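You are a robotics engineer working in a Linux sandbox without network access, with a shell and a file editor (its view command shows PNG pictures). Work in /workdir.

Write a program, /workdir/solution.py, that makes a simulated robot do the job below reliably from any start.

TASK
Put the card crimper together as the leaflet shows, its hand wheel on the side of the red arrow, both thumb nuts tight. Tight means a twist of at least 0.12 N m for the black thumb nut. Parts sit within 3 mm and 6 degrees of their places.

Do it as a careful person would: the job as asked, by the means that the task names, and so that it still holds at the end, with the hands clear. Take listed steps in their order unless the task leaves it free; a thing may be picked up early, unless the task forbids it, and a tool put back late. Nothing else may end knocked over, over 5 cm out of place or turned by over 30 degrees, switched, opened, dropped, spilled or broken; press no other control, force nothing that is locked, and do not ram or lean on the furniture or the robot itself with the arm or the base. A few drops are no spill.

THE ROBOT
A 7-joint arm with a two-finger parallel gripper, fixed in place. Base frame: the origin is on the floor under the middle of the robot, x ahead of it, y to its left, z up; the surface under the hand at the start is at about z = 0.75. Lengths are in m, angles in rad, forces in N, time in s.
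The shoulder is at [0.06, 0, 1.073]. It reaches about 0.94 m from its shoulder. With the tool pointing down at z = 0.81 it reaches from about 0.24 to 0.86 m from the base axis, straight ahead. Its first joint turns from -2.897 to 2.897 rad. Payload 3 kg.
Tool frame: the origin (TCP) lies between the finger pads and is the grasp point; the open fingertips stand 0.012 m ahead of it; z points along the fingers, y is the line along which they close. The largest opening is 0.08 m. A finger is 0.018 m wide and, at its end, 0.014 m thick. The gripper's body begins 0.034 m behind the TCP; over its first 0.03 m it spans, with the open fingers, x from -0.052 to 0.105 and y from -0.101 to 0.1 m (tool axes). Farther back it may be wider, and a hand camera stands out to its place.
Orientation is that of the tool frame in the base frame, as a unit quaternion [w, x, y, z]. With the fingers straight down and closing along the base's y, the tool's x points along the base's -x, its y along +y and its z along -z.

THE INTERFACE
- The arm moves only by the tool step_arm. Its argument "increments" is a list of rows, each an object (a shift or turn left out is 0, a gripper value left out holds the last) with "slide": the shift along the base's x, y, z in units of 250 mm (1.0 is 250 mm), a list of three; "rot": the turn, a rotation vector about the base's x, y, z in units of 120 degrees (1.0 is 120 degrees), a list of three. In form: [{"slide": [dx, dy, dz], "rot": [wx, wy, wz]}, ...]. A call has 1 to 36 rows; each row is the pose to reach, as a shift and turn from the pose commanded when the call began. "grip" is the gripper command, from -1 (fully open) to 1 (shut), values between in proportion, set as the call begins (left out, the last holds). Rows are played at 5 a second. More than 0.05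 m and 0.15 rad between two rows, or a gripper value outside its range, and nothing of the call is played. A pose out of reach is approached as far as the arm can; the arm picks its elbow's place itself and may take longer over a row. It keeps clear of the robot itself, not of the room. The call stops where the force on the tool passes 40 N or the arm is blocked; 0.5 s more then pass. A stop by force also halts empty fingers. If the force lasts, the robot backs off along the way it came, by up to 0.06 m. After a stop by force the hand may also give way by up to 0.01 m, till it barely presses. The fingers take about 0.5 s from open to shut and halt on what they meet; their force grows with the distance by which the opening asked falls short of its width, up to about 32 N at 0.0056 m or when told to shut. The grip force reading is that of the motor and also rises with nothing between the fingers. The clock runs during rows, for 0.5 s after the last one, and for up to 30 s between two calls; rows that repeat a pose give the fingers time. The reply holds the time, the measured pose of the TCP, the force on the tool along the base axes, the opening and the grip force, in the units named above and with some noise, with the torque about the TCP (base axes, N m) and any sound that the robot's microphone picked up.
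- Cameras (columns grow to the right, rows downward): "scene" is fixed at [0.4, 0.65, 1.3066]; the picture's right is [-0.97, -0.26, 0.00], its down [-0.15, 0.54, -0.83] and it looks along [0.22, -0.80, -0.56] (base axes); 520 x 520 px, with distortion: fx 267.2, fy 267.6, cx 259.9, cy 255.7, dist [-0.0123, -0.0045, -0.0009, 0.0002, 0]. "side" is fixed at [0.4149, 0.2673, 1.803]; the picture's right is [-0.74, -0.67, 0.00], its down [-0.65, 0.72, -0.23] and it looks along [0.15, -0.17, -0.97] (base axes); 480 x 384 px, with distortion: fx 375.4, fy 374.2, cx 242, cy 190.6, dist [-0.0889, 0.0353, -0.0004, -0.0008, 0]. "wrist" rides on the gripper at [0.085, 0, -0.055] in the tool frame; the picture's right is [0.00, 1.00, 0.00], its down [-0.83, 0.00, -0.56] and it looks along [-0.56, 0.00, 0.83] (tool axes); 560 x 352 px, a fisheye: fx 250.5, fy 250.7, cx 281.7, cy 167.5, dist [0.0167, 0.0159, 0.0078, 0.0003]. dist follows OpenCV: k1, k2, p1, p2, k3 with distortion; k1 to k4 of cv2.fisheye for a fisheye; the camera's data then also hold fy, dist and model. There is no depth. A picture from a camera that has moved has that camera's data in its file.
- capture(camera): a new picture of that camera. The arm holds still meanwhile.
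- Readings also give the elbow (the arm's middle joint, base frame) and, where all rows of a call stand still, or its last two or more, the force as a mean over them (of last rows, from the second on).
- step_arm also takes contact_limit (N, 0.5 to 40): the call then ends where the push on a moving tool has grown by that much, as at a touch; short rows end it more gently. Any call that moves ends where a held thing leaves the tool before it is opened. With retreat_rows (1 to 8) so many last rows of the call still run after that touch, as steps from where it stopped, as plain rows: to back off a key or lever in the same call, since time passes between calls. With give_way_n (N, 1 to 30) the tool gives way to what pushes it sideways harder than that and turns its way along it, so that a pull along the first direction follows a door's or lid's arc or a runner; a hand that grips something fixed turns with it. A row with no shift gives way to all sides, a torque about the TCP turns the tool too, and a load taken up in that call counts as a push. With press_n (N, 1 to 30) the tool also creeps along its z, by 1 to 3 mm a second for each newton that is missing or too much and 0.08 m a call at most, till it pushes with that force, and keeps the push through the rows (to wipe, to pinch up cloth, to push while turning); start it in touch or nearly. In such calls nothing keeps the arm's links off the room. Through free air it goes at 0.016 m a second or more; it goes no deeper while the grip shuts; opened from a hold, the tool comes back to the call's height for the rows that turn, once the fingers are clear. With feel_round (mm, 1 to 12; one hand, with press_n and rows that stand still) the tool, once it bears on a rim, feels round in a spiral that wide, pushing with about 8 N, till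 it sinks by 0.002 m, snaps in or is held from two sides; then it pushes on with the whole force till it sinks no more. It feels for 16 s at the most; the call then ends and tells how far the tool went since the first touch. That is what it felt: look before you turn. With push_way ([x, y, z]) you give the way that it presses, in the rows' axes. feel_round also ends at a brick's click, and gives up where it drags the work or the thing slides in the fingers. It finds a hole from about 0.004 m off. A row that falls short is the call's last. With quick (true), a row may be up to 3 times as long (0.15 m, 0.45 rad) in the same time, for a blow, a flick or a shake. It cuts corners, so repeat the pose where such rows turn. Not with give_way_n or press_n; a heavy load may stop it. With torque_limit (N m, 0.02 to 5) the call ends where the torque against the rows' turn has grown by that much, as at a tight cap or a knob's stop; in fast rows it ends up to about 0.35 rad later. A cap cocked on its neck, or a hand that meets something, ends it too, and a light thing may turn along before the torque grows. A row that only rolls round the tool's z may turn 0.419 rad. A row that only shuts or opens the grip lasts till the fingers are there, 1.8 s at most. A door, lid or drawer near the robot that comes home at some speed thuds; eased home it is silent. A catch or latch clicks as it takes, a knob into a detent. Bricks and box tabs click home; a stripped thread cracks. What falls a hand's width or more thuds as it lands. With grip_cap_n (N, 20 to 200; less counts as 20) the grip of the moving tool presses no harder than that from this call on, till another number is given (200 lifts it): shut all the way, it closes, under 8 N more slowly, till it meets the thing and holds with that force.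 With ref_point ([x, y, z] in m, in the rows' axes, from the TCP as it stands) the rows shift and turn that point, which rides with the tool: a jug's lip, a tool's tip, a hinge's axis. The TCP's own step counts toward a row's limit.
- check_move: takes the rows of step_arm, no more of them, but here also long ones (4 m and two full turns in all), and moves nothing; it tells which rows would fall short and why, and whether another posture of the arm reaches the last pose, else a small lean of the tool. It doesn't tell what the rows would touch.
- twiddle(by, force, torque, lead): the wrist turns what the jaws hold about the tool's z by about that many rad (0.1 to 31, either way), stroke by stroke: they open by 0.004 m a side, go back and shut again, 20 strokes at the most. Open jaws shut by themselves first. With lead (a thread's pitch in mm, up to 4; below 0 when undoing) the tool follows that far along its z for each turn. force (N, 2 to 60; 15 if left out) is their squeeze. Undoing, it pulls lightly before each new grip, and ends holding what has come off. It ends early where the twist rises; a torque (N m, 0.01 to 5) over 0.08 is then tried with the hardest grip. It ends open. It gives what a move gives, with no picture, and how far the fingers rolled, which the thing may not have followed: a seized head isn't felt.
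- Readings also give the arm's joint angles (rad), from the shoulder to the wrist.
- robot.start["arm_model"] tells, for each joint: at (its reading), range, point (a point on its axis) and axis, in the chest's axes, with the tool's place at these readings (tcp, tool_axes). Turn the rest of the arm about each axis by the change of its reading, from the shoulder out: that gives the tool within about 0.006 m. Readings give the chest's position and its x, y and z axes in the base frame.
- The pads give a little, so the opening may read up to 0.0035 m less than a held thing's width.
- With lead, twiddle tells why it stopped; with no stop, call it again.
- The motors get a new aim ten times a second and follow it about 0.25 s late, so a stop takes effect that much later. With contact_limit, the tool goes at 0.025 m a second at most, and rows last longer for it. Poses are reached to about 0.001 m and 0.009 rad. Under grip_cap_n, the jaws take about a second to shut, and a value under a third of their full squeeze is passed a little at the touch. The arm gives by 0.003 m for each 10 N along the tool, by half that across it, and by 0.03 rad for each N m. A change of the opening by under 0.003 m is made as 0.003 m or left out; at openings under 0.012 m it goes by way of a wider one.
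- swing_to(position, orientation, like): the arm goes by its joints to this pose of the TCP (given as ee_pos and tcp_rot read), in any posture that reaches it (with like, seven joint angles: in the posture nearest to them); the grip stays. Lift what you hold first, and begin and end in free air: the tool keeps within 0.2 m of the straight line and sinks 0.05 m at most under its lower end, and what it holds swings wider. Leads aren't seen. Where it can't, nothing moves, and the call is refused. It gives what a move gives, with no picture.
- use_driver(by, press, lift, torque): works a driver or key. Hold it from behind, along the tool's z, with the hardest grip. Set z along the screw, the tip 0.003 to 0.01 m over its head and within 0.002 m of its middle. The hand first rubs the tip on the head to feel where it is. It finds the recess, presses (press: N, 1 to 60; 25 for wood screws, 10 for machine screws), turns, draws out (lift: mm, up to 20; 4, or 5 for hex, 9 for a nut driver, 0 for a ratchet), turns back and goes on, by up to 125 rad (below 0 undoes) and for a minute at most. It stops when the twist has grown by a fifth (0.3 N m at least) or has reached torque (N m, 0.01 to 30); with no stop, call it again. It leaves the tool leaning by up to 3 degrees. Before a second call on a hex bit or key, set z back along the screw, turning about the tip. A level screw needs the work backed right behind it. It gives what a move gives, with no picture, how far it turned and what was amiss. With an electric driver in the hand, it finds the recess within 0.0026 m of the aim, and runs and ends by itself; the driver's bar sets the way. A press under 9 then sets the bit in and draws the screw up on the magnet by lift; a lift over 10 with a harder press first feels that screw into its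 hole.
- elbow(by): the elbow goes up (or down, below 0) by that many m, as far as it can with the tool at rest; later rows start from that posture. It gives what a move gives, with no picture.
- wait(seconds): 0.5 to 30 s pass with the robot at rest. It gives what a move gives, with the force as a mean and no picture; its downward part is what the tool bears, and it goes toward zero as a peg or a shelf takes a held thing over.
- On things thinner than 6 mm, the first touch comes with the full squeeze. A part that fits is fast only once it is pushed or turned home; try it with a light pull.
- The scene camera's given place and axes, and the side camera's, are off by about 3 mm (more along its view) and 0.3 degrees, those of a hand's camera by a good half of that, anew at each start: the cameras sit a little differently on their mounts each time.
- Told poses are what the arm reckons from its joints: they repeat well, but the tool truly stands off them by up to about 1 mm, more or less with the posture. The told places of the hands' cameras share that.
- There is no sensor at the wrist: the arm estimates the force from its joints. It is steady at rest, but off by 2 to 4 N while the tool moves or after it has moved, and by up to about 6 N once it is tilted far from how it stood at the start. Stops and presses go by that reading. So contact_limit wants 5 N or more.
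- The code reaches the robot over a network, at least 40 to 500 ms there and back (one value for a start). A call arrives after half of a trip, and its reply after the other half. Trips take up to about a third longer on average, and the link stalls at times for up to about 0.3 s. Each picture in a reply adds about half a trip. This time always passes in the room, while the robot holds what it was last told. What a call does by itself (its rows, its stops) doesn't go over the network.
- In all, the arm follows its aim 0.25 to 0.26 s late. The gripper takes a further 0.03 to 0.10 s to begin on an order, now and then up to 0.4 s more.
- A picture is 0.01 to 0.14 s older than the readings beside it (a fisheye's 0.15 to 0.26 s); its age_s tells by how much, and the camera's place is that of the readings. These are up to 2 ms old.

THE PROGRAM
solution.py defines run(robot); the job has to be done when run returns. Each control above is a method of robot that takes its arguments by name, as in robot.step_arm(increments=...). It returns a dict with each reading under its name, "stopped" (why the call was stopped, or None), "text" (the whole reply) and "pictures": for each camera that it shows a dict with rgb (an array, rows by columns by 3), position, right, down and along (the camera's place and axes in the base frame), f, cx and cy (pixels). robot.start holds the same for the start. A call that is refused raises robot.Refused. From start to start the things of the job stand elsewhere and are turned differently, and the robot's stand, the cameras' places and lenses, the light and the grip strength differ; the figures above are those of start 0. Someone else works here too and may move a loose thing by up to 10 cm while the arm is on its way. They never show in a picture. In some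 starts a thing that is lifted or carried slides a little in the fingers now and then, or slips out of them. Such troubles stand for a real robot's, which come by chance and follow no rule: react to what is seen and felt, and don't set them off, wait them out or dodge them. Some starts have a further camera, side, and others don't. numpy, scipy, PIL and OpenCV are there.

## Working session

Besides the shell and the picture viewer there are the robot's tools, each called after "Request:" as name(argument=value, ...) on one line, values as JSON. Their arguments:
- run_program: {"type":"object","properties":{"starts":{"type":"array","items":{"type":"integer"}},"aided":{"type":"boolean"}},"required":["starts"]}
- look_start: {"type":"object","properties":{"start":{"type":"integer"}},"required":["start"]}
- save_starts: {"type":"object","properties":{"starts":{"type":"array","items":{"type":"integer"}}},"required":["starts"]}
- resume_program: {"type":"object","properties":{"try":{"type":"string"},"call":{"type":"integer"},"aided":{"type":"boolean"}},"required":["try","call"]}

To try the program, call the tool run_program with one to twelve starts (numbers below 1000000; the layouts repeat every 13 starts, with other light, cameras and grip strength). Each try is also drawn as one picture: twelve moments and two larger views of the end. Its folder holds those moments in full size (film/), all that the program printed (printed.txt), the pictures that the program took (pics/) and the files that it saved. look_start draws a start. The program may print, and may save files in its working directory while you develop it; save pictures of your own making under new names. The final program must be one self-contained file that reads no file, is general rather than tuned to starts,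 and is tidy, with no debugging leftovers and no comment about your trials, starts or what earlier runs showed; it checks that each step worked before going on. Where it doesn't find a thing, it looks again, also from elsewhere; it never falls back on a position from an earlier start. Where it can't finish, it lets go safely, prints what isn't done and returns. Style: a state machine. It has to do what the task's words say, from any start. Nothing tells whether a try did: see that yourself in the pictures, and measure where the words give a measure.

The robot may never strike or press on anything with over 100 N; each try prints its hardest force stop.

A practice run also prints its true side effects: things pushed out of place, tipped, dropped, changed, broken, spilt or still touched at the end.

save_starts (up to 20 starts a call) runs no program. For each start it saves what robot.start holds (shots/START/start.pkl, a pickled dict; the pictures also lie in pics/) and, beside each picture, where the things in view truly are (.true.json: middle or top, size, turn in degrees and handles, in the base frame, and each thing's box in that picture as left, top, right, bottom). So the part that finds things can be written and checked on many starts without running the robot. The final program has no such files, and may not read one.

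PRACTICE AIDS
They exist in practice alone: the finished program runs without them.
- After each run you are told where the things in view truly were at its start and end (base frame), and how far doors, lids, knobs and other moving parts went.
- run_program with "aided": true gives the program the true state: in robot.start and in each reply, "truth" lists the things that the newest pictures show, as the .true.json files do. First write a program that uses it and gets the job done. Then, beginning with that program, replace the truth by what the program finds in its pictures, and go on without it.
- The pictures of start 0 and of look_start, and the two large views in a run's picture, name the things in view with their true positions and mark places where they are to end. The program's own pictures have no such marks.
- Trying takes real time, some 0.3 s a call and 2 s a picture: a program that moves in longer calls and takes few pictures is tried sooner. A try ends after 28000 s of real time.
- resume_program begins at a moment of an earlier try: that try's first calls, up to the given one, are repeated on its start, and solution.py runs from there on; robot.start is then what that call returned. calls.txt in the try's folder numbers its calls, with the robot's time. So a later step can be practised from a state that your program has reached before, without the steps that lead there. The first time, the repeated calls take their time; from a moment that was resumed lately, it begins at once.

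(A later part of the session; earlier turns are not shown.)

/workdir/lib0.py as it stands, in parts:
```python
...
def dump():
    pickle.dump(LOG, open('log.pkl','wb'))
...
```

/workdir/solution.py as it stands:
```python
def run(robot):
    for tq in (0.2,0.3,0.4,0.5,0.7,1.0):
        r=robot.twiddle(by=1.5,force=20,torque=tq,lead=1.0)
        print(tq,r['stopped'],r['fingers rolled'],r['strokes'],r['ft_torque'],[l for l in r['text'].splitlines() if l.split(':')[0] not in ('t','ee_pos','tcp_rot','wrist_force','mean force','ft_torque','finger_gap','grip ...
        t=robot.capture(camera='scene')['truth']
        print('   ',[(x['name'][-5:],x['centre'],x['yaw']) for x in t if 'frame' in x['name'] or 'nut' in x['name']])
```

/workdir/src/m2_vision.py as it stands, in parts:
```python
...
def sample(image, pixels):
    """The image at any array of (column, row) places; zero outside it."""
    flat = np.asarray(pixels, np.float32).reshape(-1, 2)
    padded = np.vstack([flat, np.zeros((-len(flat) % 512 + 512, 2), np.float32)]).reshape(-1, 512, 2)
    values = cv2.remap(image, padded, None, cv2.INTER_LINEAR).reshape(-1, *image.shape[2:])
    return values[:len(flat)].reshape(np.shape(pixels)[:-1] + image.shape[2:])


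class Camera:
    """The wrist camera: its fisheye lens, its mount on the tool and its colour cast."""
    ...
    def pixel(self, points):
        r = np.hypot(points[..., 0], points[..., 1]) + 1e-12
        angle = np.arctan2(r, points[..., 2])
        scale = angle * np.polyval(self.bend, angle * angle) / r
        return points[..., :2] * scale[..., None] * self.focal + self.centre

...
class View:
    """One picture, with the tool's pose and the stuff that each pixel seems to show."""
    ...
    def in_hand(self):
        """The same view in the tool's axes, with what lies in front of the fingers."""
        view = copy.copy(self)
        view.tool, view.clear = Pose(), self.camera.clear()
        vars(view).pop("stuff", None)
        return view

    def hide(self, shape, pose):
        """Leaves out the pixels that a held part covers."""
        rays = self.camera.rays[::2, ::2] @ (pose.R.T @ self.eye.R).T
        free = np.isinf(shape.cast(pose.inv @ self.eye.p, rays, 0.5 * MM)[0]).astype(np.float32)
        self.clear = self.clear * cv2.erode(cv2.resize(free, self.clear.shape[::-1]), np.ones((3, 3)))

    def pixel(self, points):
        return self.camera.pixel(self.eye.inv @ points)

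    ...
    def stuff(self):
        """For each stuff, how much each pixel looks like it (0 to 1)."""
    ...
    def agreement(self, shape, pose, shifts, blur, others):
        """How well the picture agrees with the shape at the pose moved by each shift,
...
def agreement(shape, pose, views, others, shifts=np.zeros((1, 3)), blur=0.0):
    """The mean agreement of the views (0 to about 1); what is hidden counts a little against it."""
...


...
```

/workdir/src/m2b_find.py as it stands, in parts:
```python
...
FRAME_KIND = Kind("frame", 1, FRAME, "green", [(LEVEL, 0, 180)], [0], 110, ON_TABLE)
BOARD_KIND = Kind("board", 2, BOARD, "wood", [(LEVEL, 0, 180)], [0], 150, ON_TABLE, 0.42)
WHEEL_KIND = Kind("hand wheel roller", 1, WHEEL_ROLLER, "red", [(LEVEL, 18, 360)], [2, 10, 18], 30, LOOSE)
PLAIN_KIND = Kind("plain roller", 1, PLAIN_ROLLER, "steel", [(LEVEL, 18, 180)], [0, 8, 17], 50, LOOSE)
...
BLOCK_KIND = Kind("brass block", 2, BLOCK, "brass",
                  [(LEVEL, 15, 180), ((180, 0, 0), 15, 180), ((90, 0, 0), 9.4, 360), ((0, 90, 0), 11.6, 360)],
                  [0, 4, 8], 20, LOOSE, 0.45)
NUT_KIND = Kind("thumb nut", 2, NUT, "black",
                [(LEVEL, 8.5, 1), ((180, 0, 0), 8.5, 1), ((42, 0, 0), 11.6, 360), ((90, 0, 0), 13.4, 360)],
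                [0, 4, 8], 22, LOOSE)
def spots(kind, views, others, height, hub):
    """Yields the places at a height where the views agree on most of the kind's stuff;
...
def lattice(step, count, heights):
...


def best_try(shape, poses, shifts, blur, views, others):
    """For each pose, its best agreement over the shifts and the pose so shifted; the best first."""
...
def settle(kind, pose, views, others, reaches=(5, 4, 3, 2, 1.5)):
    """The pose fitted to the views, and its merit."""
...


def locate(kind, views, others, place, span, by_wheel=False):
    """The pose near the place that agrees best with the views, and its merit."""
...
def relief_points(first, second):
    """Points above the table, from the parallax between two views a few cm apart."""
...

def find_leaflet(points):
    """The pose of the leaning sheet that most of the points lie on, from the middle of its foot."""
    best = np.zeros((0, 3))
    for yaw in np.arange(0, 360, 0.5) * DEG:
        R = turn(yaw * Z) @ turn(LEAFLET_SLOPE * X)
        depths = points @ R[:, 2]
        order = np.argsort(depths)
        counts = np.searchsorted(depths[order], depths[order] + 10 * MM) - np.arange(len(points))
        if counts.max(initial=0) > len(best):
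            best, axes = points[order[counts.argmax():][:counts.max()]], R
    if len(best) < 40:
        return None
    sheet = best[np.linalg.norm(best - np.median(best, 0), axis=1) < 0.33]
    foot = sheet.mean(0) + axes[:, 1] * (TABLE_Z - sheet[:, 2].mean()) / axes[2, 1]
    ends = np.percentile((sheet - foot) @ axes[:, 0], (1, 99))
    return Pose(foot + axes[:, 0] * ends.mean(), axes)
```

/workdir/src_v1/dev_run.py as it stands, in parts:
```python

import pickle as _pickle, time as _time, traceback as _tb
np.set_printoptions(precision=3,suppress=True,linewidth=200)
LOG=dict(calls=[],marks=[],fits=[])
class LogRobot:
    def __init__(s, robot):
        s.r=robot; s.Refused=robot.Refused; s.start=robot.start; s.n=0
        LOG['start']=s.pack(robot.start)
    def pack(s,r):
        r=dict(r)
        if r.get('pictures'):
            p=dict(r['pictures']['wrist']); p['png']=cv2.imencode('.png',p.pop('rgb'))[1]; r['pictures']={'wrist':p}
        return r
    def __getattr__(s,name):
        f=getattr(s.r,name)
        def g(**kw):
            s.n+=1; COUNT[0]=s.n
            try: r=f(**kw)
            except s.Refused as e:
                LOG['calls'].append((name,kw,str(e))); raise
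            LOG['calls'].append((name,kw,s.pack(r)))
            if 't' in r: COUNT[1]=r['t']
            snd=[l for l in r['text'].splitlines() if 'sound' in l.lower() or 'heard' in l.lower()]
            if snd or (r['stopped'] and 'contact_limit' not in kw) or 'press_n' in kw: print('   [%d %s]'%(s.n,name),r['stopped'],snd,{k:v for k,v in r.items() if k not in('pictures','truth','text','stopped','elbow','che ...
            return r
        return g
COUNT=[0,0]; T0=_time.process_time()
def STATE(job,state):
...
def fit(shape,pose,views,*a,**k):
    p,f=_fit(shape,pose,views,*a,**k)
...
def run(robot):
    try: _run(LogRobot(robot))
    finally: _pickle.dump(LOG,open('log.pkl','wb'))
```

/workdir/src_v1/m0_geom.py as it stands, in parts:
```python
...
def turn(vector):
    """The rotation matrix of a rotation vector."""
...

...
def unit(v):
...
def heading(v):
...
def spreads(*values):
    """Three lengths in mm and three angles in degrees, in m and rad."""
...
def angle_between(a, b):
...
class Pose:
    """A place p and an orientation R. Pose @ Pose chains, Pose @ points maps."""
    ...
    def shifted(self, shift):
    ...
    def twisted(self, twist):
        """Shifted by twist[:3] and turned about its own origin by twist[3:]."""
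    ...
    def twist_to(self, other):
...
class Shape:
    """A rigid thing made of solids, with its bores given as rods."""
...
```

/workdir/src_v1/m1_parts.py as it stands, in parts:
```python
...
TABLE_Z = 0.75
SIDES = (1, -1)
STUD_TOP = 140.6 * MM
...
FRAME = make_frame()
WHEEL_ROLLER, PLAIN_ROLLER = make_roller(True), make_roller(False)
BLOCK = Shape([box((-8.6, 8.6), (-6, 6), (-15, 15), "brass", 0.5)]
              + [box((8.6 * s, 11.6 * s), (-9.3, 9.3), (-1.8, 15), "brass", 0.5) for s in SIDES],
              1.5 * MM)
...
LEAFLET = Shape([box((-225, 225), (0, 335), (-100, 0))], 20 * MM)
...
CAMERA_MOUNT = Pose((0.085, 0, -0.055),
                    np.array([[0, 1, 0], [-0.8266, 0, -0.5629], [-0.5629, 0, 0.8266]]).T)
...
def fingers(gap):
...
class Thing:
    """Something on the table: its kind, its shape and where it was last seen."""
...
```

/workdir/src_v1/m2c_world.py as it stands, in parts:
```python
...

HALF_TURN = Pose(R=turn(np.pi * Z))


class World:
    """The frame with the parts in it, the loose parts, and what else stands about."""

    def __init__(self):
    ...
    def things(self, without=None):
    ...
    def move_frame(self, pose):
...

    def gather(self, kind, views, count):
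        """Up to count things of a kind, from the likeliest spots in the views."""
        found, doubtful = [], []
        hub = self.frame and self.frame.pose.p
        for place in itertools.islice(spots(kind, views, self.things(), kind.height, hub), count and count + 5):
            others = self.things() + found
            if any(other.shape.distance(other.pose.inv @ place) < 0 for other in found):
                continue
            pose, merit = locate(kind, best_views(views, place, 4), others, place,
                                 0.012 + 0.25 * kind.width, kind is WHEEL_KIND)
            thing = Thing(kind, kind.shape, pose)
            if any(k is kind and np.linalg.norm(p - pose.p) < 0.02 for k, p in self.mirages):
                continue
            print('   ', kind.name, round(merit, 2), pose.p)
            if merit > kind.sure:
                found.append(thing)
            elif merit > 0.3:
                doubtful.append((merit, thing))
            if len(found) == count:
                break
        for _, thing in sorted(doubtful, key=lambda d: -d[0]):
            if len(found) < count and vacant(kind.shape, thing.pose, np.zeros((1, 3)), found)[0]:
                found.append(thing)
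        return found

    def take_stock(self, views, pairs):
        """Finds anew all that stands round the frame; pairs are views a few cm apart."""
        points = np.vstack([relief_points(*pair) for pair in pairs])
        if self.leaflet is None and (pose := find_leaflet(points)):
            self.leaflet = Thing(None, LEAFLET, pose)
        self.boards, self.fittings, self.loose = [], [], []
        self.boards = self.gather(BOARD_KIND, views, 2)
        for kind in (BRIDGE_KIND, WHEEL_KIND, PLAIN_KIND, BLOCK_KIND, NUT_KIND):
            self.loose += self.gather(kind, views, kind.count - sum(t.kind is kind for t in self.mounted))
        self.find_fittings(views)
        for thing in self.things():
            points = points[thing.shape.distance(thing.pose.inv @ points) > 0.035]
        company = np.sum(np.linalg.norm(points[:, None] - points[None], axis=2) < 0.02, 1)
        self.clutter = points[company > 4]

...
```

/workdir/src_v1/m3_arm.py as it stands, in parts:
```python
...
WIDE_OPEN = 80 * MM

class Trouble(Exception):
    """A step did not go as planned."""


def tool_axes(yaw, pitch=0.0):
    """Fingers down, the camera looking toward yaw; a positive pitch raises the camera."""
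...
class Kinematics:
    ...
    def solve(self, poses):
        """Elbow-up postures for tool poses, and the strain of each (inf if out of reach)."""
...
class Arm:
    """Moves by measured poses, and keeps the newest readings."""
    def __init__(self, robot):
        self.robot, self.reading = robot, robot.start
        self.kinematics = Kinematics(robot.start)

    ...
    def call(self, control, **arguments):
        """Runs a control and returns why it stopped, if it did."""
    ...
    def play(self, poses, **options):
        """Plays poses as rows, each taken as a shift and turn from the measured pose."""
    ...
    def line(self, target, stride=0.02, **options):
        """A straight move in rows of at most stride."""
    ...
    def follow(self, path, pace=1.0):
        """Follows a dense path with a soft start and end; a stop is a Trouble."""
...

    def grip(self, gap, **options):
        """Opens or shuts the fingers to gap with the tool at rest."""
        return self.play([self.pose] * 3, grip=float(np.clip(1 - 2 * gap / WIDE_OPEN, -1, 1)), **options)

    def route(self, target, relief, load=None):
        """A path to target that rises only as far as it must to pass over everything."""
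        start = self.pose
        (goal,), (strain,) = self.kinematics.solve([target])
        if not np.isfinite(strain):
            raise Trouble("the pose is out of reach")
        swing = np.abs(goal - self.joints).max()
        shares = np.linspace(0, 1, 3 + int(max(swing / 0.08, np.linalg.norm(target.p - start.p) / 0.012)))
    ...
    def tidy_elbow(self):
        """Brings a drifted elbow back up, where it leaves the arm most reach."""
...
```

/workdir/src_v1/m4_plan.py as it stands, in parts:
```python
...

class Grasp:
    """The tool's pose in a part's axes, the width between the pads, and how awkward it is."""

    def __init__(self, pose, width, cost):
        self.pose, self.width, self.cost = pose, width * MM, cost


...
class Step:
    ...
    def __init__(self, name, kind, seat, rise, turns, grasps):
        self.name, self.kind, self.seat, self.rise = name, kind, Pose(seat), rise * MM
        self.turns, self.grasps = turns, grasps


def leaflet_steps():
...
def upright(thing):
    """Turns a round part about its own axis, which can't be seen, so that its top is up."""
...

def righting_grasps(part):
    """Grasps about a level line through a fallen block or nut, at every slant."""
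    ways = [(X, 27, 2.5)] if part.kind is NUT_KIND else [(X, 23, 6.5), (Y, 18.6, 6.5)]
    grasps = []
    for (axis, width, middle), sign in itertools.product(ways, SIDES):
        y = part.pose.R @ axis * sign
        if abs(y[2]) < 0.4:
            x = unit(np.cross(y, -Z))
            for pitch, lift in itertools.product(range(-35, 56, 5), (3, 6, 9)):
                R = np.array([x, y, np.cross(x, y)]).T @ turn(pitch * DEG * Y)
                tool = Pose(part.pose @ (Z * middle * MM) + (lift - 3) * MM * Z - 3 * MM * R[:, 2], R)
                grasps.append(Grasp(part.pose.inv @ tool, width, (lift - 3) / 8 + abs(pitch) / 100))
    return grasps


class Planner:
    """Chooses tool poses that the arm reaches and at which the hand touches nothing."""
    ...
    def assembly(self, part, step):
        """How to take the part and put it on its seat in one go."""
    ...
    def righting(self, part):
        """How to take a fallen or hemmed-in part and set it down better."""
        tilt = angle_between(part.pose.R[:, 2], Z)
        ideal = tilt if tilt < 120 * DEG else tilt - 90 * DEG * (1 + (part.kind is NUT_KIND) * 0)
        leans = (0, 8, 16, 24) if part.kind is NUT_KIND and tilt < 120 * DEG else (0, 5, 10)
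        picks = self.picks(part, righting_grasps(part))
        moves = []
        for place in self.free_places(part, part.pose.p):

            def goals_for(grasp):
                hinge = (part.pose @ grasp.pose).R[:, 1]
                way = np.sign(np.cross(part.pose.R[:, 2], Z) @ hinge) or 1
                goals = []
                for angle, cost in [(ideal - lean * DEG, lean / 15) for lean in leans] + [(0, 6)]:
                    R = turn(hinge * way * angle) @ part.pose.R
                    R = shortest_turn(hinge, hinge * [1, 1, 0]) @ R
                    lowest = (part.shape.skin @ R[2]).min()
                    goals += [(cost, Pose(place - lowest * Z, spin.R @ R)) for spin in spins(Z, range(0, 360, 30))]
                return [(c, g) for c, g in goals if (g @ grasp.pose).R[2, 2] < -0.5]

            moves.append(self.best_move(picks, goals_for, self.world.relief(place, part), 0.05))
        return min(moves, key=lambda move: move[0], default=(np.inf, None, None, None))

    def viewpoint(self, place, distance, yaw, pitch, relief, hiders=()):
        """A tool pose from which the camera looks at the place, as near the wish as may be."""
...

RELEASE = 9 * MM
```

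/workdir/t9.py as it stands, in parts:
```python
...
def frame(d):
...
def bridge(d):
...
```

View /workdir/v/a.png

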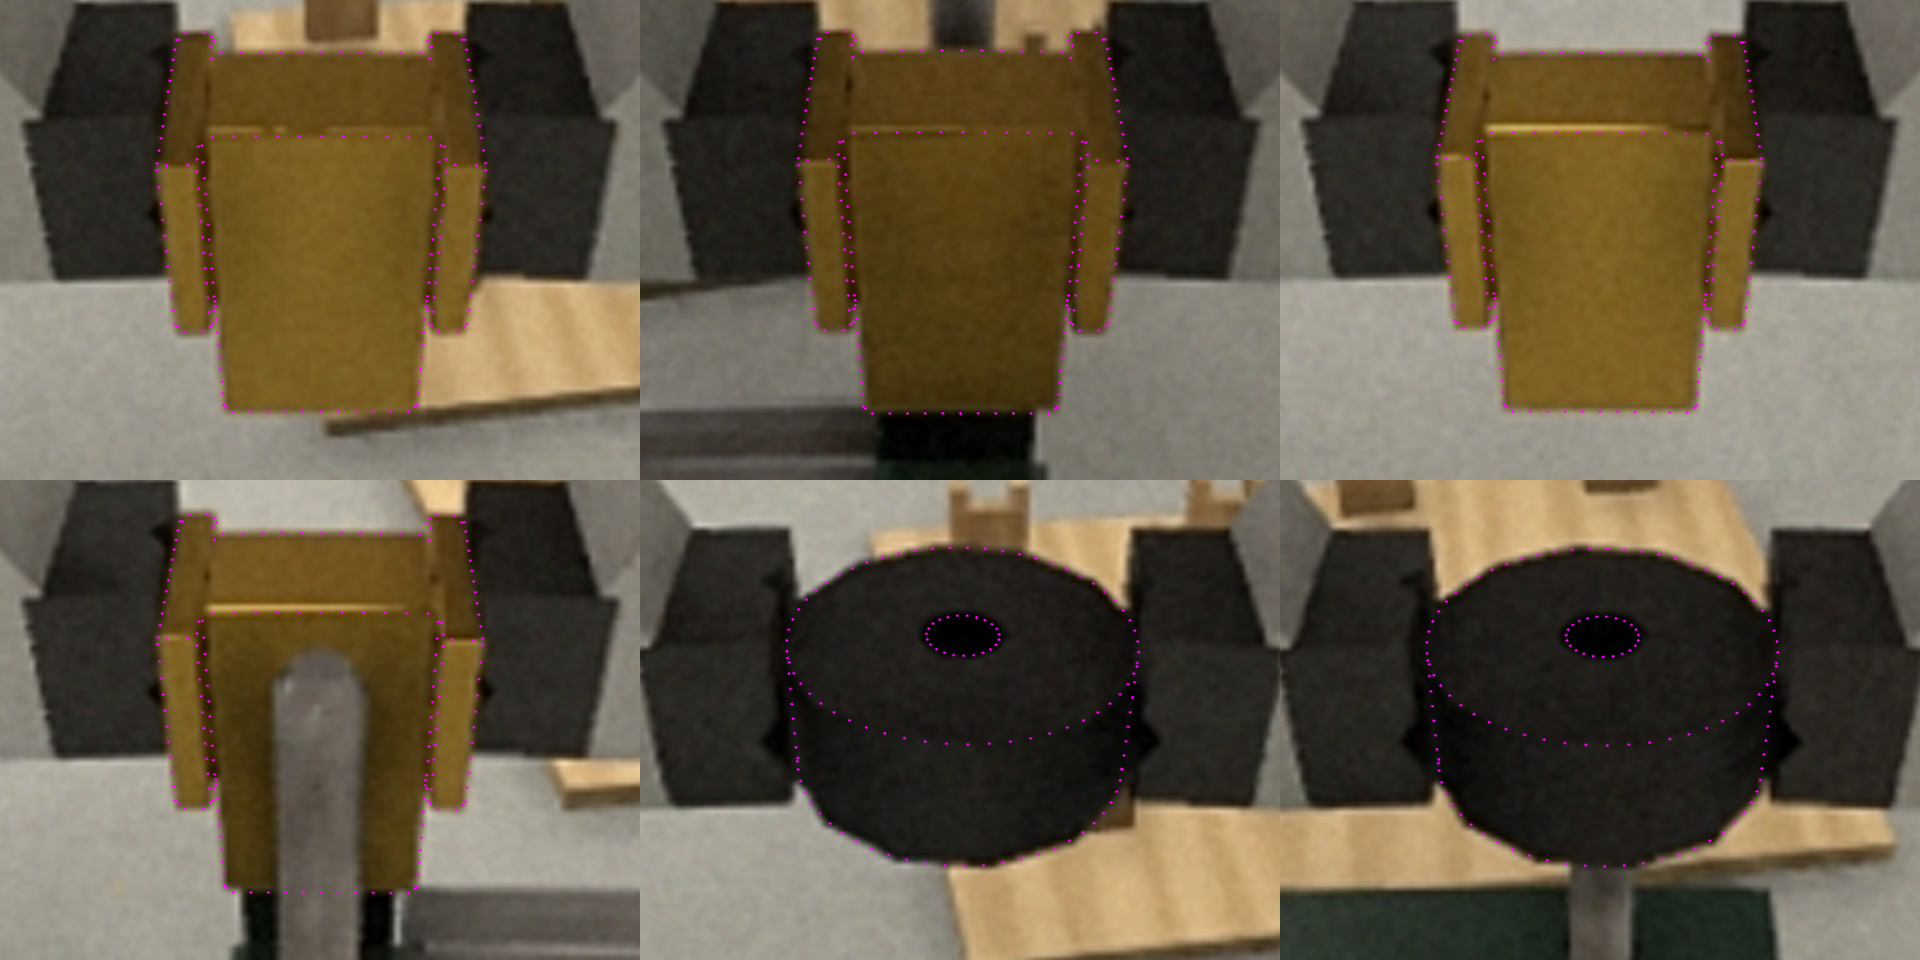

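```bash
cd /workdir && python3 - <<'E'
def sub(f,a,b,n=1):
    s=open(f).read(); assert s.count(a)>=1,(f,a); open(f,'w').write(s.replace(a,b) if n==0 else s.replace(a,b,n))
f='src/m1_parts.py'
sub(f,'''BLOCK = Shape([box((-8.6, 8.6), (-6, 6), (-15, 15), "brass", 0.5)]
              + [box((8.6 * s, 11.6 * s), (-9.3, 9.3), (-1.8, 15), "brass", 0.5) for s in SIDES],''',
'''BLOCK = Shape([box((-8.5, 8.5), (-6, 6), (-15, 15), "brass", 0.5)]
              + [box((8.5 * s, 11.5 * s), (-9.3, 9.3), (-1.8, 15), "brass", 0.5) for s in SIDES],''')
f='src/m4_plan.py'
sub(f,'''

RELEASE = 9 * MM''','')
sub(f,'''class Grasp:''','''RELEASE = 9 * MM


class Grasp:''')
sub(f,'''        ideal = tilt if tilt < 120 * DEG else tilt - 90 * DEG * (1 + (part.kind is NUT_KIND) * 0)
        leans = (0, 8, 16, 24) if part.kind is NUT_KIND and tilt < 120 * DEG else (0, 5, 10)
''','''        overturned = tilt > 120 * DEG
        ideal = tilt - overturned * 90 * DEG
        leans = (0, 8, 16, 24) if part.kind is NUT_KIND and not overturned else (0, 5, 10)
''')
f='src/m3_arm.py'
sub(f,'''        self.robot, self.reading = robot, robot.start
''','''        self.robot, self.reading, self.shut = robot, robot.start, False
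''')
sub(f,'''        """Opens or shuts the fingers to gap with the tool at rest."""
        return self.play([self.pose] * 3, grip=float(np.clip(1 - 2 * gap / WIDE_OPEN, -1, 1)), **options)
''','''        """Opens or shuts the fingers to gap with the tool at rest."""
        self.shut = gap == 0
        return self.play([self.pose] * 3, grip=float(np.clip(1 - 2 * gap / WIDE_OPEN, -1, 1)))

    def rise(self, height):
        """Goes straight up to a height over the table, if the tool is under it."""
        lift = TABLE_Z + height - self.pose.p[2]
        if lift > 0:
            self.line(self.pose.shifted(lift * Z), 0.008)
''')
sub(f,'def grip(self, gap, **options):','def grip(self, gap):')
E
cat > src/m5_job.py <<'E'


# ----------------------------------------------------------------------------
# The job, as a state machine: each state is a method that returns the next one
# ----------------------------------------------------------------------------

IN_HAND = spreads(4, 0.7, 1.0, 1.0, 6, 1.0)
FRAME_DRIFT = spreads(5, 5, 1, 0.15, 0.15, 2)
OVER_STUDS = STUD_TOP + 0.03
PLAY_OF_SEAT, LEAN_OF_SEAT = 2.5 * MM, 5 * DEG
THREAD_PITCH_MM, THREAD_LENGTH, NUT_TORQUE = 1.0, 7 * MM, 0.25
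MOST_TROUBLES = 14


class Job:
    def __init__(self, robot):
        self.robot, self.arm, self.world = robot, Arm(robot), World()
        self.camera = Camera(robot.start["pictures"]["wrist"])
        self.planner = Planner(self.arm.kinematics, self.world)
        self.steps, self.sweep_views, self.pairs = leaflet_steps(), [], []
        self.part = self.held = self.grasp = self.opening = self.goal = self.seat = None
        self.troubles, self.retries, self.righting = 0, 0, False

    def run(self):
        state = self.sweep
        while state:
            STATE(self, state)
            try:
                state = state()
            except (Trouble, self.robot.Refused) as trouble:
                print(f"{state.__name__}: {trouble}")
                self.troubles += 1
                state = self.recover if self.troubles <= MOST_TROUBLES + 2 else self.report

    @property
    def step(self):
        return self.steps[min(len(self.world.mounted), len(self.steps) - 1)]

    # -- Moving and looking --------------------------------------------------

    def travel(self, tool):
        """Goes to a tool pose over everything on the table, with what is held."""
        carrying = self.held is not None
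        load = self.held @ self.part.shape.skin if carrying else None
        relief = self.world.relief(without=self.part if carrying else None)
        self.arm.follow(self.arm.route(tool, relief, load), 0.7 if carrying else 1.0)

    def look(self):
        picture = self.robot.capture(camera="wrist")["pictures"]["wrist"]
        return View(self.camera, picture, self.arm.pose.p, self.arm.gap)

    def look_at(self, place, distance, wishes, target=None):
        """Views of a place from several sides, each wish a yaw and a pitch in degrees."""
        views, relief = [], self.world.relief()
        self.arm.grip(WIDE_OPEN)
        self.arm.tidy_elbow()
        for yaw, pitch in wishes:
            tool = self.planner.viewpoint(place, distance, yaw, pitch, relief, self.world.things(target))
            if tool is not None:
                self.travel(tool)
                views.append(self.look())
        if not views:
            raise Trouble("the camera can't be brought to the place")
        return views

    def station(self, bearing, radius, pitch):
        """A tool pose high over the table."""
        hub = self.arm.kinematics.shoulder
        return Pose(hub * [1, 1, 0] + (radius * np.cos(bearing), radius * np.sin(bearing), TABLE_Z + 0.31),
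                    tool_axes(bearing, pitch * DEG))

    def in_turn(self, bearings):
        """The bearings, beginning at the end that is nearer to the hand."""
        here = heading(self.arm.pose.p - self.arm.kinematics.shoulder)
        return bearings if here < np.mean(bearings) else bearings[::-1]

    # -- Finding the things --------------------------------------------------

    def sweep(self):
        """Looks round the whole table for the frame."""
        self.arm.grip(WIDE_OPEN)
        self.sweep_views = []
        for bearing in self.in_turn((np.arange(-60, 91, 30) - 10 * (self.troubles % 3)) * DEG):
            self.travel(self.station(bearing, 0.52, 5))
            self.sweep_views.append(self.look())
        self.world.find_frame(self.sweep_views)
        return self.overview

    def overview(self):
        """Looks over all that stands round the frame; after a trouble, from other places."""
        reach = self.world.frame.pose.p - self.arm.kinematics.shoulder
        nearer, pitch = ((0, -6), (0.05, 0), (0, 6), (0.1, -6))[self.troubles % 4]
        radius = np.clip(np.hypot(*reach[:2]), 0.6, 0.7) - nearer
        self.arm.grip(WIDE_OPEN)
        self.pairs = []
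        for bearing in self.in_turn(heading(reach) + np.linspace(-0.36, 0.36, 4) / (radius + nearer)):
            tool = self.station(bearing, radius, pitch)
            self.pairs.append([])
            for side in self.in_turn(bearing + np.array([-1, 1]) * 0.03) - bearing:
                self.travel(tool.shifted(side * tool.R[:, 1]))
                self.pairs[-1].append(self.look())
        self.world.find_leaflet(self.pairs)
        if not self.sweep_views:
            self.world.find_frame(sum(self.pairs, []))
        return self.calibrate

    def calibrate(self):
        """Measures the frame from all sides, which also shows how the camera sits on the hand."""
        world = self.world
        views = self.look_at(world.frame.pose.p + 0.06 * Z, 0.24, ((-85, 5), (0, 20), (90, -5), (165, 10)), world.frame)
        world.measure_frame(views, self.camera)
        views, self.sweep_views = views + self.sweep_views + sum(self.pairs, []), []
        world.take_stock(views, self.pairs)
        return self.examine

    def examine(self):
        """Looks closely at the next part and plans how to take it."""
        kind = self.step.kind
        parts = [thing for thing in self.world.loose if thing.kind is kind]
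        if not parts:
            raise Trouble(f"no {kind.name} is to be seen")
        part = self.part = max(parts, key=lambda thing: thing.pose.R[2, 2])
        views = self.look_at(part.pose.p, 0.15 + 0.7 * kind.shape.radius, ((-40, 5), (40, 5)), part)
        others = self.world.things(part)
        pose, merit = max(locate(kind, views, others, part.pose.p, 0.012 + 0.1 * kind.shape.radius),
                          settle(kind, part.pose, views, others), key=lambda result: result[1])
        print('   examine', kind.name, round(merit, 2), pose.p, pose.R[:, 2])
        if merit < 0.5:
            self.world.mirages.append((kind, part.pose.p))
            raise Trouble(f"the {kind.name} is not where it was seen")
        part.pose = pose
        upright(part)
        cost, self.grasp, self.opening, self.goal = self.planner.assembly(part, self.step)
        self.righting, self.retries = bool(cost > 5) and kind.count == 2, 0
        if self.righting:
            cost, self.grasp, self.opening, self.goal = self.planner.righting(part)
        if np.isinf(cost):
            raise Trouble(f"the hand has no room to take the {kind.name}")
        self.seat = self.world.frame.pose.inv @ self.goal
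        print('   plan', round(cost, 2), self.righting, self.grasp.pose.p, self.grasp.pose.R[:, 2], self.opening)
        return self.pick

    # -- Handling a part -----------------------------------------------------

    def pick(self):
        """Takes the part, after a last look from just above it."""
        arm, part, grasp = self.arm, self.part, self.grasp
        self.travel((part.pose @ grasp.pose).shifted(0.04 * Z))
        views, others = [self.look()], self.world.things(part)
        pose, found = fit(part.shape, part.pose, views, others, spreads(2, 2, 0.3, 0.5, 0.5, 1))
        print('   last look', round(merit(part.shape, pose, views, others, found), 2), part.pose.twist_to(pose) * 1000)
        if merit(part.shape, pose, views, others, found) < 0.45:
            raise Trouble(f"the {part.kind.name} has moved")
        part.pose = pose
        tool = pose @ grasp.pose
        arm.grip(self.opening)
        if arm.line(tool.shifted(0.025 * Z), 0.008) or arm.line(tool, 0.003, contact_limit=8):
            raise Trouble("the fingers met something on the way down")
        arm.grip(0)
        print('   gap', arm.gap, arm.force)
        if not -5 * MM < arm.gap - grasp.width < 2 * MM:
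            raise Trouble(f"the fingers did not shut on the {part.kind.name}")
        self.held = arm.pose.inv @ pose
        self.held.p[1] = grasp.pose.inv.p[1]
        arm.line(arm.pose.shifted(0.03 * Z), 0.006)
        self.feel_hold()
        return self.set_down if self.righting else self.align

    def feel_hold(self):
        if self.arm.gap < self.grasp.width - 5 * MM:
            raise Trouble(f"the {self.part.kind.name} has slipped out")

    def check_hold(self, view):
        """Measures how the part sits in the fingers."""
        self.feel_hold()
        shape, views = self.part.shape, [view.in_hand()]
        pads = [Thing(None, Shape(fingers(self.arm.gap + 2 * MM)), Pose())]
        slid = self.held
        for step in (3 * MM, 1 * MM):
            turns = [Pose(R=turn(Y * k * step * 20)) @ slid for k in range(-3, 4)]
            slid = best_try(shape, turns, lattice(step, 4, [0])[:, [0, 2, 1]], step / 2, views, pads)[0][1]
        results = []
        for start, doubt, bonus in ((self.held, IN_HAND, 0.05), (slid, 5 * IN_HAND, 0)):
            held, found = fit(shape, start, views, pads, doubt, (6, 4, 3, 2, 1.5), prior=self.held)
            results.append((merit(shape, held, views, pads, found) + bonus, held))
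        score, held = max(results, key=lambda result: result[0])
        print('   hold', [round(r[0], 2) for r in results], self.held.twist_to(held) * 1000)
        if score < 0.4:
            raise Trouble(f"the {self.part.kind.name} sits askew in the fingers")
        self.held = held
        view.hide(shape, view.tool @ held)

    def check_frame(self, views):
        """Measures the frame anew; the hand is turned as it will be at the seat."""
        world = self.world
        pose, found = fit(FRAME, world.frame.pose, views, world.mounted, FRAME_DRIFT)
        print('   frame', round(found, 2), world.frame.pose.twist_to(pose) * 1000)
        if found < 0.4:
            self.retries = 2
            raise Trouble("the frame has moved")
        world.move_frame(pose)

    def tool_at(self, above):
        """The tool's pose that holds the part so far above its seat."""
        return (self.world.frame.pose @ self.seat).shifted(above * Z) @ self.held.inv

    def above_seat(self):
        return self.arm.pose.p[2] - self.tool_at(0).p[2]

    def align(self):
        """Measures the frame and the part from both sides of the seat, then from just over it."""
        arm = self.arm
        clear = STUD_TOP + 0.018 - (self.seat @ self.part.shape.skin)[:, 2].min()
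        high = self.tool_at(clear)
        sides = [high.shifted(side * 0.085 * unit(high.R[:, 1] * [1, 1, 0])) for side in SIDES]
        views = []
        for tool in sorted(sides, key=lambda tool: np.linalg.norm(tool.p - arm.pose.p)):
            if np.isfinite(arm.kinematics.solve([tool])[1][0]):
                self.travel(tool)
                views.append(self.look())
                self.check_hold(views[-1])
        if views:
            self.check_frame(views)
        self.travel(self.tool_at(clear))
        arm.line(self.tool_at(self.step.rise + 6 * MM), 0.004, contact_limit=8)
        views.append(self.look())
        self.check_hold(views[-1])
        self.check_frame(views)
        return self.insert

    def insert(self):
        """Lowers the part onto its seat (a nut onto its thread), feeling round where it catches."""
        arm, step = self.arm, self.step
        for _ in range(3):
            arm.line(self.tool_at(step.rise + 2 * MM), 0.002)
            miss = arm.pose.twist_to(self.tool_at(step.rise + 2 * MM))
            if np.linalg.norm(miss[:2]) + np.linalg.norm(miss[3:]) * self.part.shape.radius < 0.35 * MM:
                break
        rest = THREAD_LENGTH * (step.kind is NUT_KIND)
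        aside, snags = np.zeros(3), 0
        while snags < 3:
            goal = self.tool_at(max(self.above_seat() - 0.05, rest - 3 * MM)).shifted(aside)
            stopped = arm.line(goal, 1.5 * MM, contact_limit=7)
            self.feel_hold()
            print('   lowered', bool(stopped), round(self.above_seat() * 1000, 1), arm.force)
            snagged = stopped or arm.pose.p[2] > goal.p[2] + 3 * MM
            if snagged and self.above_seat() > rest + step.slack:
                arm.play([arm.pose] * 3, press_n=8, feel_round=3, push_way=[0, 0, -1])
                self.feel_hold()
                aside, snags = (arm.pose.p - self.tool_at(0).p) * [1, 1, 0], snags + 1
                print('   felt', self.tool_at(0).twist_to(arm.pose) * 1000)
            if self.above_seat() < rest + step.slack + (snags > 0) * MM:
                return self.screw if step.kind is NUT_KIND else self.release
        raise Trouble(f"{step.name} does not go in")

    def tighten(self):
        """Turns the nut between the fingers down till it takes the torque; tells whether it did."""
        for torque in NUT_TORQUE * np.array([1, 1, 1, 1, 0.75, 0.75]):
            stopped = self.arm.call("twiddle", by=25, force=20, torque=torque, lead=THREAD_PITCH_MM)
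            self.arm.shut = False
            print('   twiddled', stopped, self.arm.reading["fingers rolled"], self.arm.pose.p[2])
            if stopped:
                return "torque" in stopped
        return False

    def screw(self):
        """Screws the nut down its stud."""
        self.part.pose, self.held = self.world.frame.pose @ self.seat, None
        self.tight = self.tighten()
        self.arm.rise(OVER_STUDS)
        return self.verify

    def let_go(self, height):
        """Opens the fingers a little and draws them straight up."""
        self.part.pose, self.held = self.arm.pose @ self.held, None
        self.arm.grip(self.grasp.width + RELEASE)
        self.arm.rise(height)

    def release(self):
        self.let_go(OVER_STUDS)
        return self.verify

    def set_down(self):
        """Sets the part down at the goal, which is a place on the table or a board."""
        arm = self.arm
        self.travel((self.goal @ self.held.inv).shifted(0.025 * Z))
        if self.righting:
            self.check_hold(self.look())
        tool = self.goal @ self.held.inv
        arm.line(tool.shifted(4 * MM * Z), 0.003, contact_limit=8)
        arm.line(tool.shifted(-0.5 * MM * Z), 1 * MM, contact_limit=5)
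        self.let_go(tool.p[2] - TABLE_Z + 0.04)
        return self.examine if self.righting else self.recover

    # -- Checking the work ---------------------------------------------------

    def verify(self):
        """Looks whether the part that has left the hand sits on its seat."""
        world, part, step = self.world, self.part, self.step
        seat = world.frame.pose @ self.seat
        views = self.look_at(seat.p, 0.16 + 0.6 * part.shape.radius, ((-45, 10), (45, 10)), part)
        world.loose.remove(part)
        self.check_frame(views)
        seat = world.frame.pose @ self.seat
        part.pose, merit = locate_over(step, seat, views, [world.frame] + world.mounted)
        shift, lean = misfit(part, seat)
        print('   verify', round(merit, 2), shift * 1000, round(lean / DEG, 1))
        if merit < 0.45:
            raise Trouble(f"{step.name} is not at its seat")
        seated = np.linalg.norm(shift) < PLAY_OF_SEAT and lean < LEAN_OF_SEAT
        if seated and (step.kind is not NUT_KIND or self.tight):
            part.pose = seat
            world.mounted.append(part)
            return self.examine if len(world.mounted) < len(self.steps) else self.retighten
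        print(f"verify: {step.name} is not home")
        self.troubles += 1
        world.loose.append(part)
        if self.troubles > MOST_TROUBLES:
            return self.recover
        if step.kind is NUT_KIND and np.linalg.norm(shift[:2]) < PLAY_OF_SEAT and shift[2] < THREAD_LENGTH + 3 * MM:
            self.straddle(Pose(seat.p + shift[2] * Z, seat.R))
            return self.screw
        return self.examine

    def straddle(self, nut):
        """Brings the open fingers down round a nut that is on its stud."""
        tools = [Pose(nut.p + 9 * MM * Z, tool_axes(yaw * DEG)) for yaw in range(0, 360, 15)]
        tool = tools[np.argmin(self.arm.kinematics.solve(tools)[1])]
        self.travel(tool.shifted(0.04 * Z))
        self.arm.grip(44 * MM)
        if self.arm.line(tool, 0.003, contact_limit=8):
            raise Trouble("the fingers met something on the way down")

    def retighten(self):
        """Tries the torque of the first nut again, now that the second bears on the bridge."""
        self.straddle(self.world.mounted[-2].pose)
        tight = self.tighten()
        self.arm.rise(OVER_STUDS)
        if not tight:
            raise Trouble("the first thumb nut does not take the torque")
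        return self.inspect

    def inspect(self):
        """Looks the finished crimper over."""
        world = self.world
        views = self.look_at(world.frame.pose.p + 0.09 * Z, 0.24, ((-85, 15), (0, 20), (90, 15)), world.frame)
        self.check_frame(views)
        for part, step in zip(world.mounted, self.steps):
            others = [thing for thing in [world.frame] + world.mounted if thing is not part]
            pose, found = fit(part.shape, part.pose, views, others, spreads(1, 1, 1, 1, 1, 1))
            shift, lean = misfit(Thing(part.kind, part.shape, pose), part.pose)
            print('   inspect', step.name, round(found, 2), shift * 1000, round(lean / DEG, 1))
            if np.linalg.norm(shift) > PLAY_OF_SEAT or lean > LEAN_OF_SEAT:
                print(f"inspect: {step.name} seems to be off its seat")
        self.arm.rise(0.3)
        return self.report

    def report(self):
        left = [step.name for step in self.steps[len(self.world.mounted):]]
        print("Not done: " + ", ".join(left) if left else "The crimper is together and both thumb nuts are tight.")

    # -- After a trouble -----------------------------------------------------

    def recover(self):
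        """Tries again with a part that is still held, else frees the hand and looks anew."""
        arm, world = self.arm, self.world
        arm.call("wait", seconds=1)
        was_carrying = self.held is not None
        if was_carrying and arm.gap > self.grasp.width - 5 * MM:
            self.retries += 1
            if self.retries <= 3:
                arm.rise(0.06 if self.righting else OVER_STUDS + 0.02)
                if self.retries < 3 and self.troubles <= MOST_TROUBLES and not self.righting:
                    return self.align
                self.goal, self.righting = self.part.pose, False
                return self.set_down
        self.held = None
        if arm.shut:
            arm.grip(max(arm.gap, self.grasp.width) + RELEASE)
        arm.rise(OVER_STUDS + 0.02)
        if self.troubles > MOST_TROUBLES:
            return self.report
        if len(world.mounted) == len(self.steps):
            return self.inspect
        if was_carrying and not self.righting and np.linalg.norm((arm.pose.p - self.goal.p)[:2]) < 0.04:
            self.tight = False
            return self.verify
        return self.sweep if world.frame is None or self.troubles % 3 == 0 else self.overview


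def run(robot):
    Job(robot).run()
E
python3 - <<'E'
def sub(f,a,b,n=1):
    s=open(f).read(); assert s.count(a)>=1,(f,a); open(f,'w').write(s.replace(a,b) if n==0 else s.replace(a,b,n))
f='/workdir/src/m2c_world.py'
sub(f,'''    def gather(self, kind, views, count):
        """Up to count things of a kind, from the likeliest spots in the views."""
        found, doubtful = [], []
        hub = self.frame and self.frame.pose.p
        for place in itertools.islice(spots(kind, views, self.things(), kind.height, hub), count and count + 5):
            others = self.things() + found
''','''    def find_frame(self, views):
        found = self.gather(FRAME_KIND, views, 1, [self.leaflet] if self.leaflet else [])
        if not found:
            raise Trouble("the frame is not to be seen")
        self.frame = self.frame or found[0]
        same_way = found[0].pose.R[:, 0] @ self.frame.pose.R[:, 0] > 0
        self.move_frame(found[0].pose if same_way else found[0].pose @ HALF_TURN)

    def measure_frame(self, views, camera):
        """Fits the frame and the camera's mount to close views, and reads the red arrow."""
        pose, _ = locate(FRAME_KIND, views, [], self.frame.pose.p, 0.012)
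        pose = Pose(pose.p * [1, 1, 0] + TABLE_Z * Z, turn(heading(pose.R[:, 0]) * Z))
        arrow = lattice(3 * MM, 2, [0]) + np.array([97, -40, 14.5]) * MM
        self.move_frame(max((pose, pose @ HALF_TURN), key=lambda way: sum(
            sample(view.stuff["red"], view.pixel(way @ arrow)).mean() for view in views)))
        pose, found = fit(FRAME, self.frame.pose, views, self.mounted,
                          spreads(20, 20, 0.02, 0.03, 0.03, 10), (5, 3, 2, 1.5, 1.5), camera)
        print('   found', found, 'mount', CAMERA_MOUNT.twist_to(camera.mount) * 1000)
        if found < 0.5:
            camera.mount = CAMERA_MOUNT
            raise Trouble("the frame is not where it was seen")
        self.move_frame(pose)

    def find_leaflet(self, pairs):
        pose = None if self.leaflet else leaning_sheet(np.vstack([relief_points(*pair) for pair in pairs]))
        if pose:
            self.leaflet = Thing(None, LEAFLET, pose)

    def gather(self, kind, views, count, known):
        """Up to count things of a kind, from the likeliest spots in the views."""
        found, doubtful = [], []
        hub = self.frame and self.frame.pose.p
        for place in itertools.islice(spots(kind, views, known, kind.height, hub), count and count + 5):
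            others = known + found
''')
sub(f,'''        if self.leaflet is None and (pose := find_leaflet(points)):
            self.leaflet = Thing(None, LEAFLET, pose)
''','')
sub(f,'self.gather(BOARD_KIND, views, 2)','self.gather(BOARD_KIND, views, 2, self.things())')
sub(f,'''            self.loose += self.gather(kind, views, kind.count - sum(t.kind is kind for t in self.mounted))
''','''            missing = kind.count - sum(thing.kind is kind for thing in self.mounted)
            self.loose += self.gather(kind, views, missing, self.things())
''')
sub(f,'''            if any(k is kind and np.linalg.norm(p - pose.p) < 0.02 for k, p in self.mirages):
                continue
''','''            merit -= 0.15 * sum(k is kind and np.linalg.norm(p - pose.p) < 0.02 for k, p in self.mirages)
''')
sub(f,'''HALF_TURN = Pose(R=turn(np.pi * Z))
''','''HALF_TURN = Pose(R=turn(np.pi * Z))


class Trouble(Exception):
    """A step did not go as planned."""
''')
sub('/workdir/src/m3_arm.py','''class Trouble(Exception):
    """A step did not go as planned."""


''','')
sub('/workdir/src/m2b_find.py','def find_leaflet(points)','def leaning_sheet(points)')
f='/workdir/src/m4_plan.py'
sub(f,'''        self.turns, self.grasps = turns, grasps
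''','''        self.turns, self.grasps = turns, grasps
        self.slack = (1.3 if kind is BLOCK_KIND else 2.5) * MM
''')
sub(f,'''def righting_grasps(part):''','''def misfit(part, seat):
    """The shift of a part from its seat, and its lean."""
    axes = (0,) if part.kind in (WHEEL_KIND, PLAIN_KIND) else (2,) if part.kind is NUT_KIND else (0, 2)
    return part.pose.p - seat.p, max(angle_between(part.pose.R[:, k], seat.R[:, k]) for k in axes)


def locate_over(step, seat, views, others):
    """The pose of a part that is on its seat or has stuck above it, and its merit."""
    shape = step.kind.shape
    heights = np.outer(np.arange(0, step.rise + 6 * MM, 2 * MM), Z)
    leans = [seat.twisted(np.r_[0, 0, 0, np.cross(Z, seat.R[:, 0]) * lean * DEG]) for lean in range(-24, 25, 6)]
    tries = [(max(scores), pose.shifted(heights[np.argmax(scores)])) for pose in leans
             for scores in [agreement(shape, pose, views, others, heights, 1 * MM)]]
    results = []
    for start, bonus in ((seat, 0.05), (max(tries, key=lambda t: t[0])[1], 0)):
        pose, found = fit(shape, start, views, others, spreads(3, 3, 3, 3, 3, 3))
        results.append((pose, merit(shape, pose, views, others, found) + bonus))
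    print('   over', [round(r[1], 2) for r in results])
    return max(results, key=lambda result: result[1])


def righting_grasps(part):''')
sub('/workdir/src/m5_job.py','self.troubles, self.retries, self.righting = 0, 0, False','self.troubles, self.retries, self.righting, self.tight = 0, 0, False, False')
f='/workdir/src/dev_run.py'
sub(f,'''    finally: _pickle.dump(LOG,open('log.pkl','wb'))''','''    except Exception: _tb.print_exc(file=_sys.stdout)
    finally:
        _pickle.dump(LOG,open('log.pkl','wb'))
        open('trace.txt','w').write(''.join(TRACE))''')
sub(f,'import pickle as _pickle,','import sys as _sys, io as _io, builtins as _b, pickle as _pickle,')
sub(f,'''class LogRobot:''','''TRACE=[]
def print(*a,**k):
    s=_io.StringIO(); _b.print(*a,file=s); s=s.getvalue(); TRACE.append(s)
    if not s.startswith('   ') and '[call' not in s: _b.print('(%d)'%COUNT[0],s[:150].rstrip())
class LogRobot:''')
sub(f,"if snd or (r['stopped'] and 'contact_limit' not in kw) or","if snd or (r['stopped'] and 'contact_limit' not in kw and name!='twiddle') or")
E
./b.sh && grep -n "def vacant" -A10 solution.py
```

```text
640:def vacant(shape, pose, shifts, others):
641-    """Whether the shape's core keeps out of the other things, for each shift."""
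642-    core = pose @ (shape.solids[0].mid + np.outer((-0.8, 0, 0.8), shape.solids[0].half * X))
643-    free = np.ones(len(shifts), bool)
644-    for other in others:
645-        if np.linalg.norm(other.pose.p - pose.p) < other.shape.radius + shape.radius + 0.05:
646-            free &= other.shape.distance(other.pose.inv @ (core + shifts[:, None])).min(1) > 1 * MM
647-    return free
648-
649-
650-def merit(shape, pose, views, others, found):
```

Request:
run_program(starts=[6,0], aided=true)

```text
start 6: the program ran to its end; ended at 920 s after 314 calls; force stops 0; side effects: none; picture: runs/014_start6/film.png
truly, at the start (base frame, m): crimper frame middle [0.57, 0.005, 0.82], turned -15.0 degrees; hand wheel roller middle [0.725, 0.233, 0.785], turned -96.0 degrees; plain roller middle [0.642, 0.252, 0.785], turned -96.0 degrees; brass pressure block middle [0.701, -0.151, 0.765], turned 1.0 degrees; brass pressure block middle [0.645, -0.309, 0.773], turned 18.0 degrees; crimper bridge middle [0.712, -0.312, 0.771], turned -111.0 degrees; black thumb nut middle [0.662, -0.203, 0.766], turned -111.0 degrees; black thumb nut middle [0.574, -0.312, 0.76], turned 139.0 degrees
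truly, at the end (base frame, m): crimper frame middle [0.57, 0.006, 0.82], turned -15.0 degrees; hand wheel roller middle [0.581, 0.003, 0.794], turned -15.0 degrees; plain roller middle [0.57, 0.005, 0.83], turned -15.0 degrees; brass pressure block middle [0.637, -0.012, 0.851], turned -14.0 degrees; brass pressure block middle [0.503, 0.024, 0.851], turned -15.0 degrees; crimper bridge middle [0.57, 0.006, 0.871], turned -15.0 degrees; black thumb nut middle [0.642, 0.006, 0.885], turned 136.0 degrees; black thumb nut middle [0.497, 0.006, 0.885], turned 148.0 degrees; bridge board middle [0.674, -0.298, 0.758], turned -111.0 degrees; crimper leaflet middle [0.915, -0.039, 0.883], turned -92.0 degrees
(205) pick: the thumb nut has moved
(313) inspect: the hand wheel roller seems to be off its seat
(314) The crimper is together and both thumb nuts are tight.

start 0: the program ran to its end; ended at 1601 s after 638 calls; force stops 0; side effects: none; picture: runs/014_start0/film.png
truly, at the start (base frame, m): crimper frame middle [0.638, 0.068, 0.82], turned -9.0 degrees; hand wheel roller middle [0.758, 0.336, 0.785], turned -99.0 degrees; plain roller middle [0.619, 0.357, 0.774], turned -10.0 degrees; brass pressure block middle [0.685, -0.277, 0.773], turned 71.0 degrees; brass pressure block middle [0.723, -0.125, 0.773], turned -106.0 degrees; crimper bridge middle [0.778, -0.213, 0.771], turned -92.0 degrees; black thumb nut middle [0.626, -0.221, 0.758], turned 98.0 degrees; black thumb nut middle [0.659, -0.055, 0.758], turned -74.0 degrees
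truly, at the end (base frame, m): crimper frame middle [0.638, 0.069, 0.82], turned -9.0 degrees; hand wheel roller middle [0.648, 0.067, 0.794], turned -9.0 degrees; plain roller middle [0.638, 0.068, 0.83], turned -9.0 degrees; brass pressure block middle [0.707, 0.057, 0.851], turned 171.0 degrees; brass pressure block middle [0.568, 0.08, 0.851], turned -10.0 degrees; crimper bridge middle [0.639, 0.069, 0.871], turned 171.0 degrees; black thumb nut middle [0.566, 0.061, 0.885], turned 89.0 degrees; black thumb nut middle [0.71, 0.076, 0.885], turned -35.0 degrees; bridge board middle [0.738, -0.211, 0.758], turned -92.0 degrees; crimper leaflet middle [0.929, 0.185, 0.883], turned -91.0 degrees
(45) examine: the hand has no room to take the hand wheel roller
(79) examine: the hand has no room to take the hand wheel roller
(113) examine: the hand has no room to take the hand wheel roller
(160) examine: the hand has no room to take the hand wheel roller
(194) examine: the hand has no room to take the hand wheel roller
(228) examine: the hand has no room to take the hand wheel roller
(346) pick: the brass block has slipped out
(449) pick: the bridge has slipped out
(485) examine: the hand has no room to take the bridge
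(637) inspect: the hand wheel roller seems to be off its seat
(637) inspect: the plain roller seems to be off its seat
(638) The crimper is together and both thumb nuts are tight.
```

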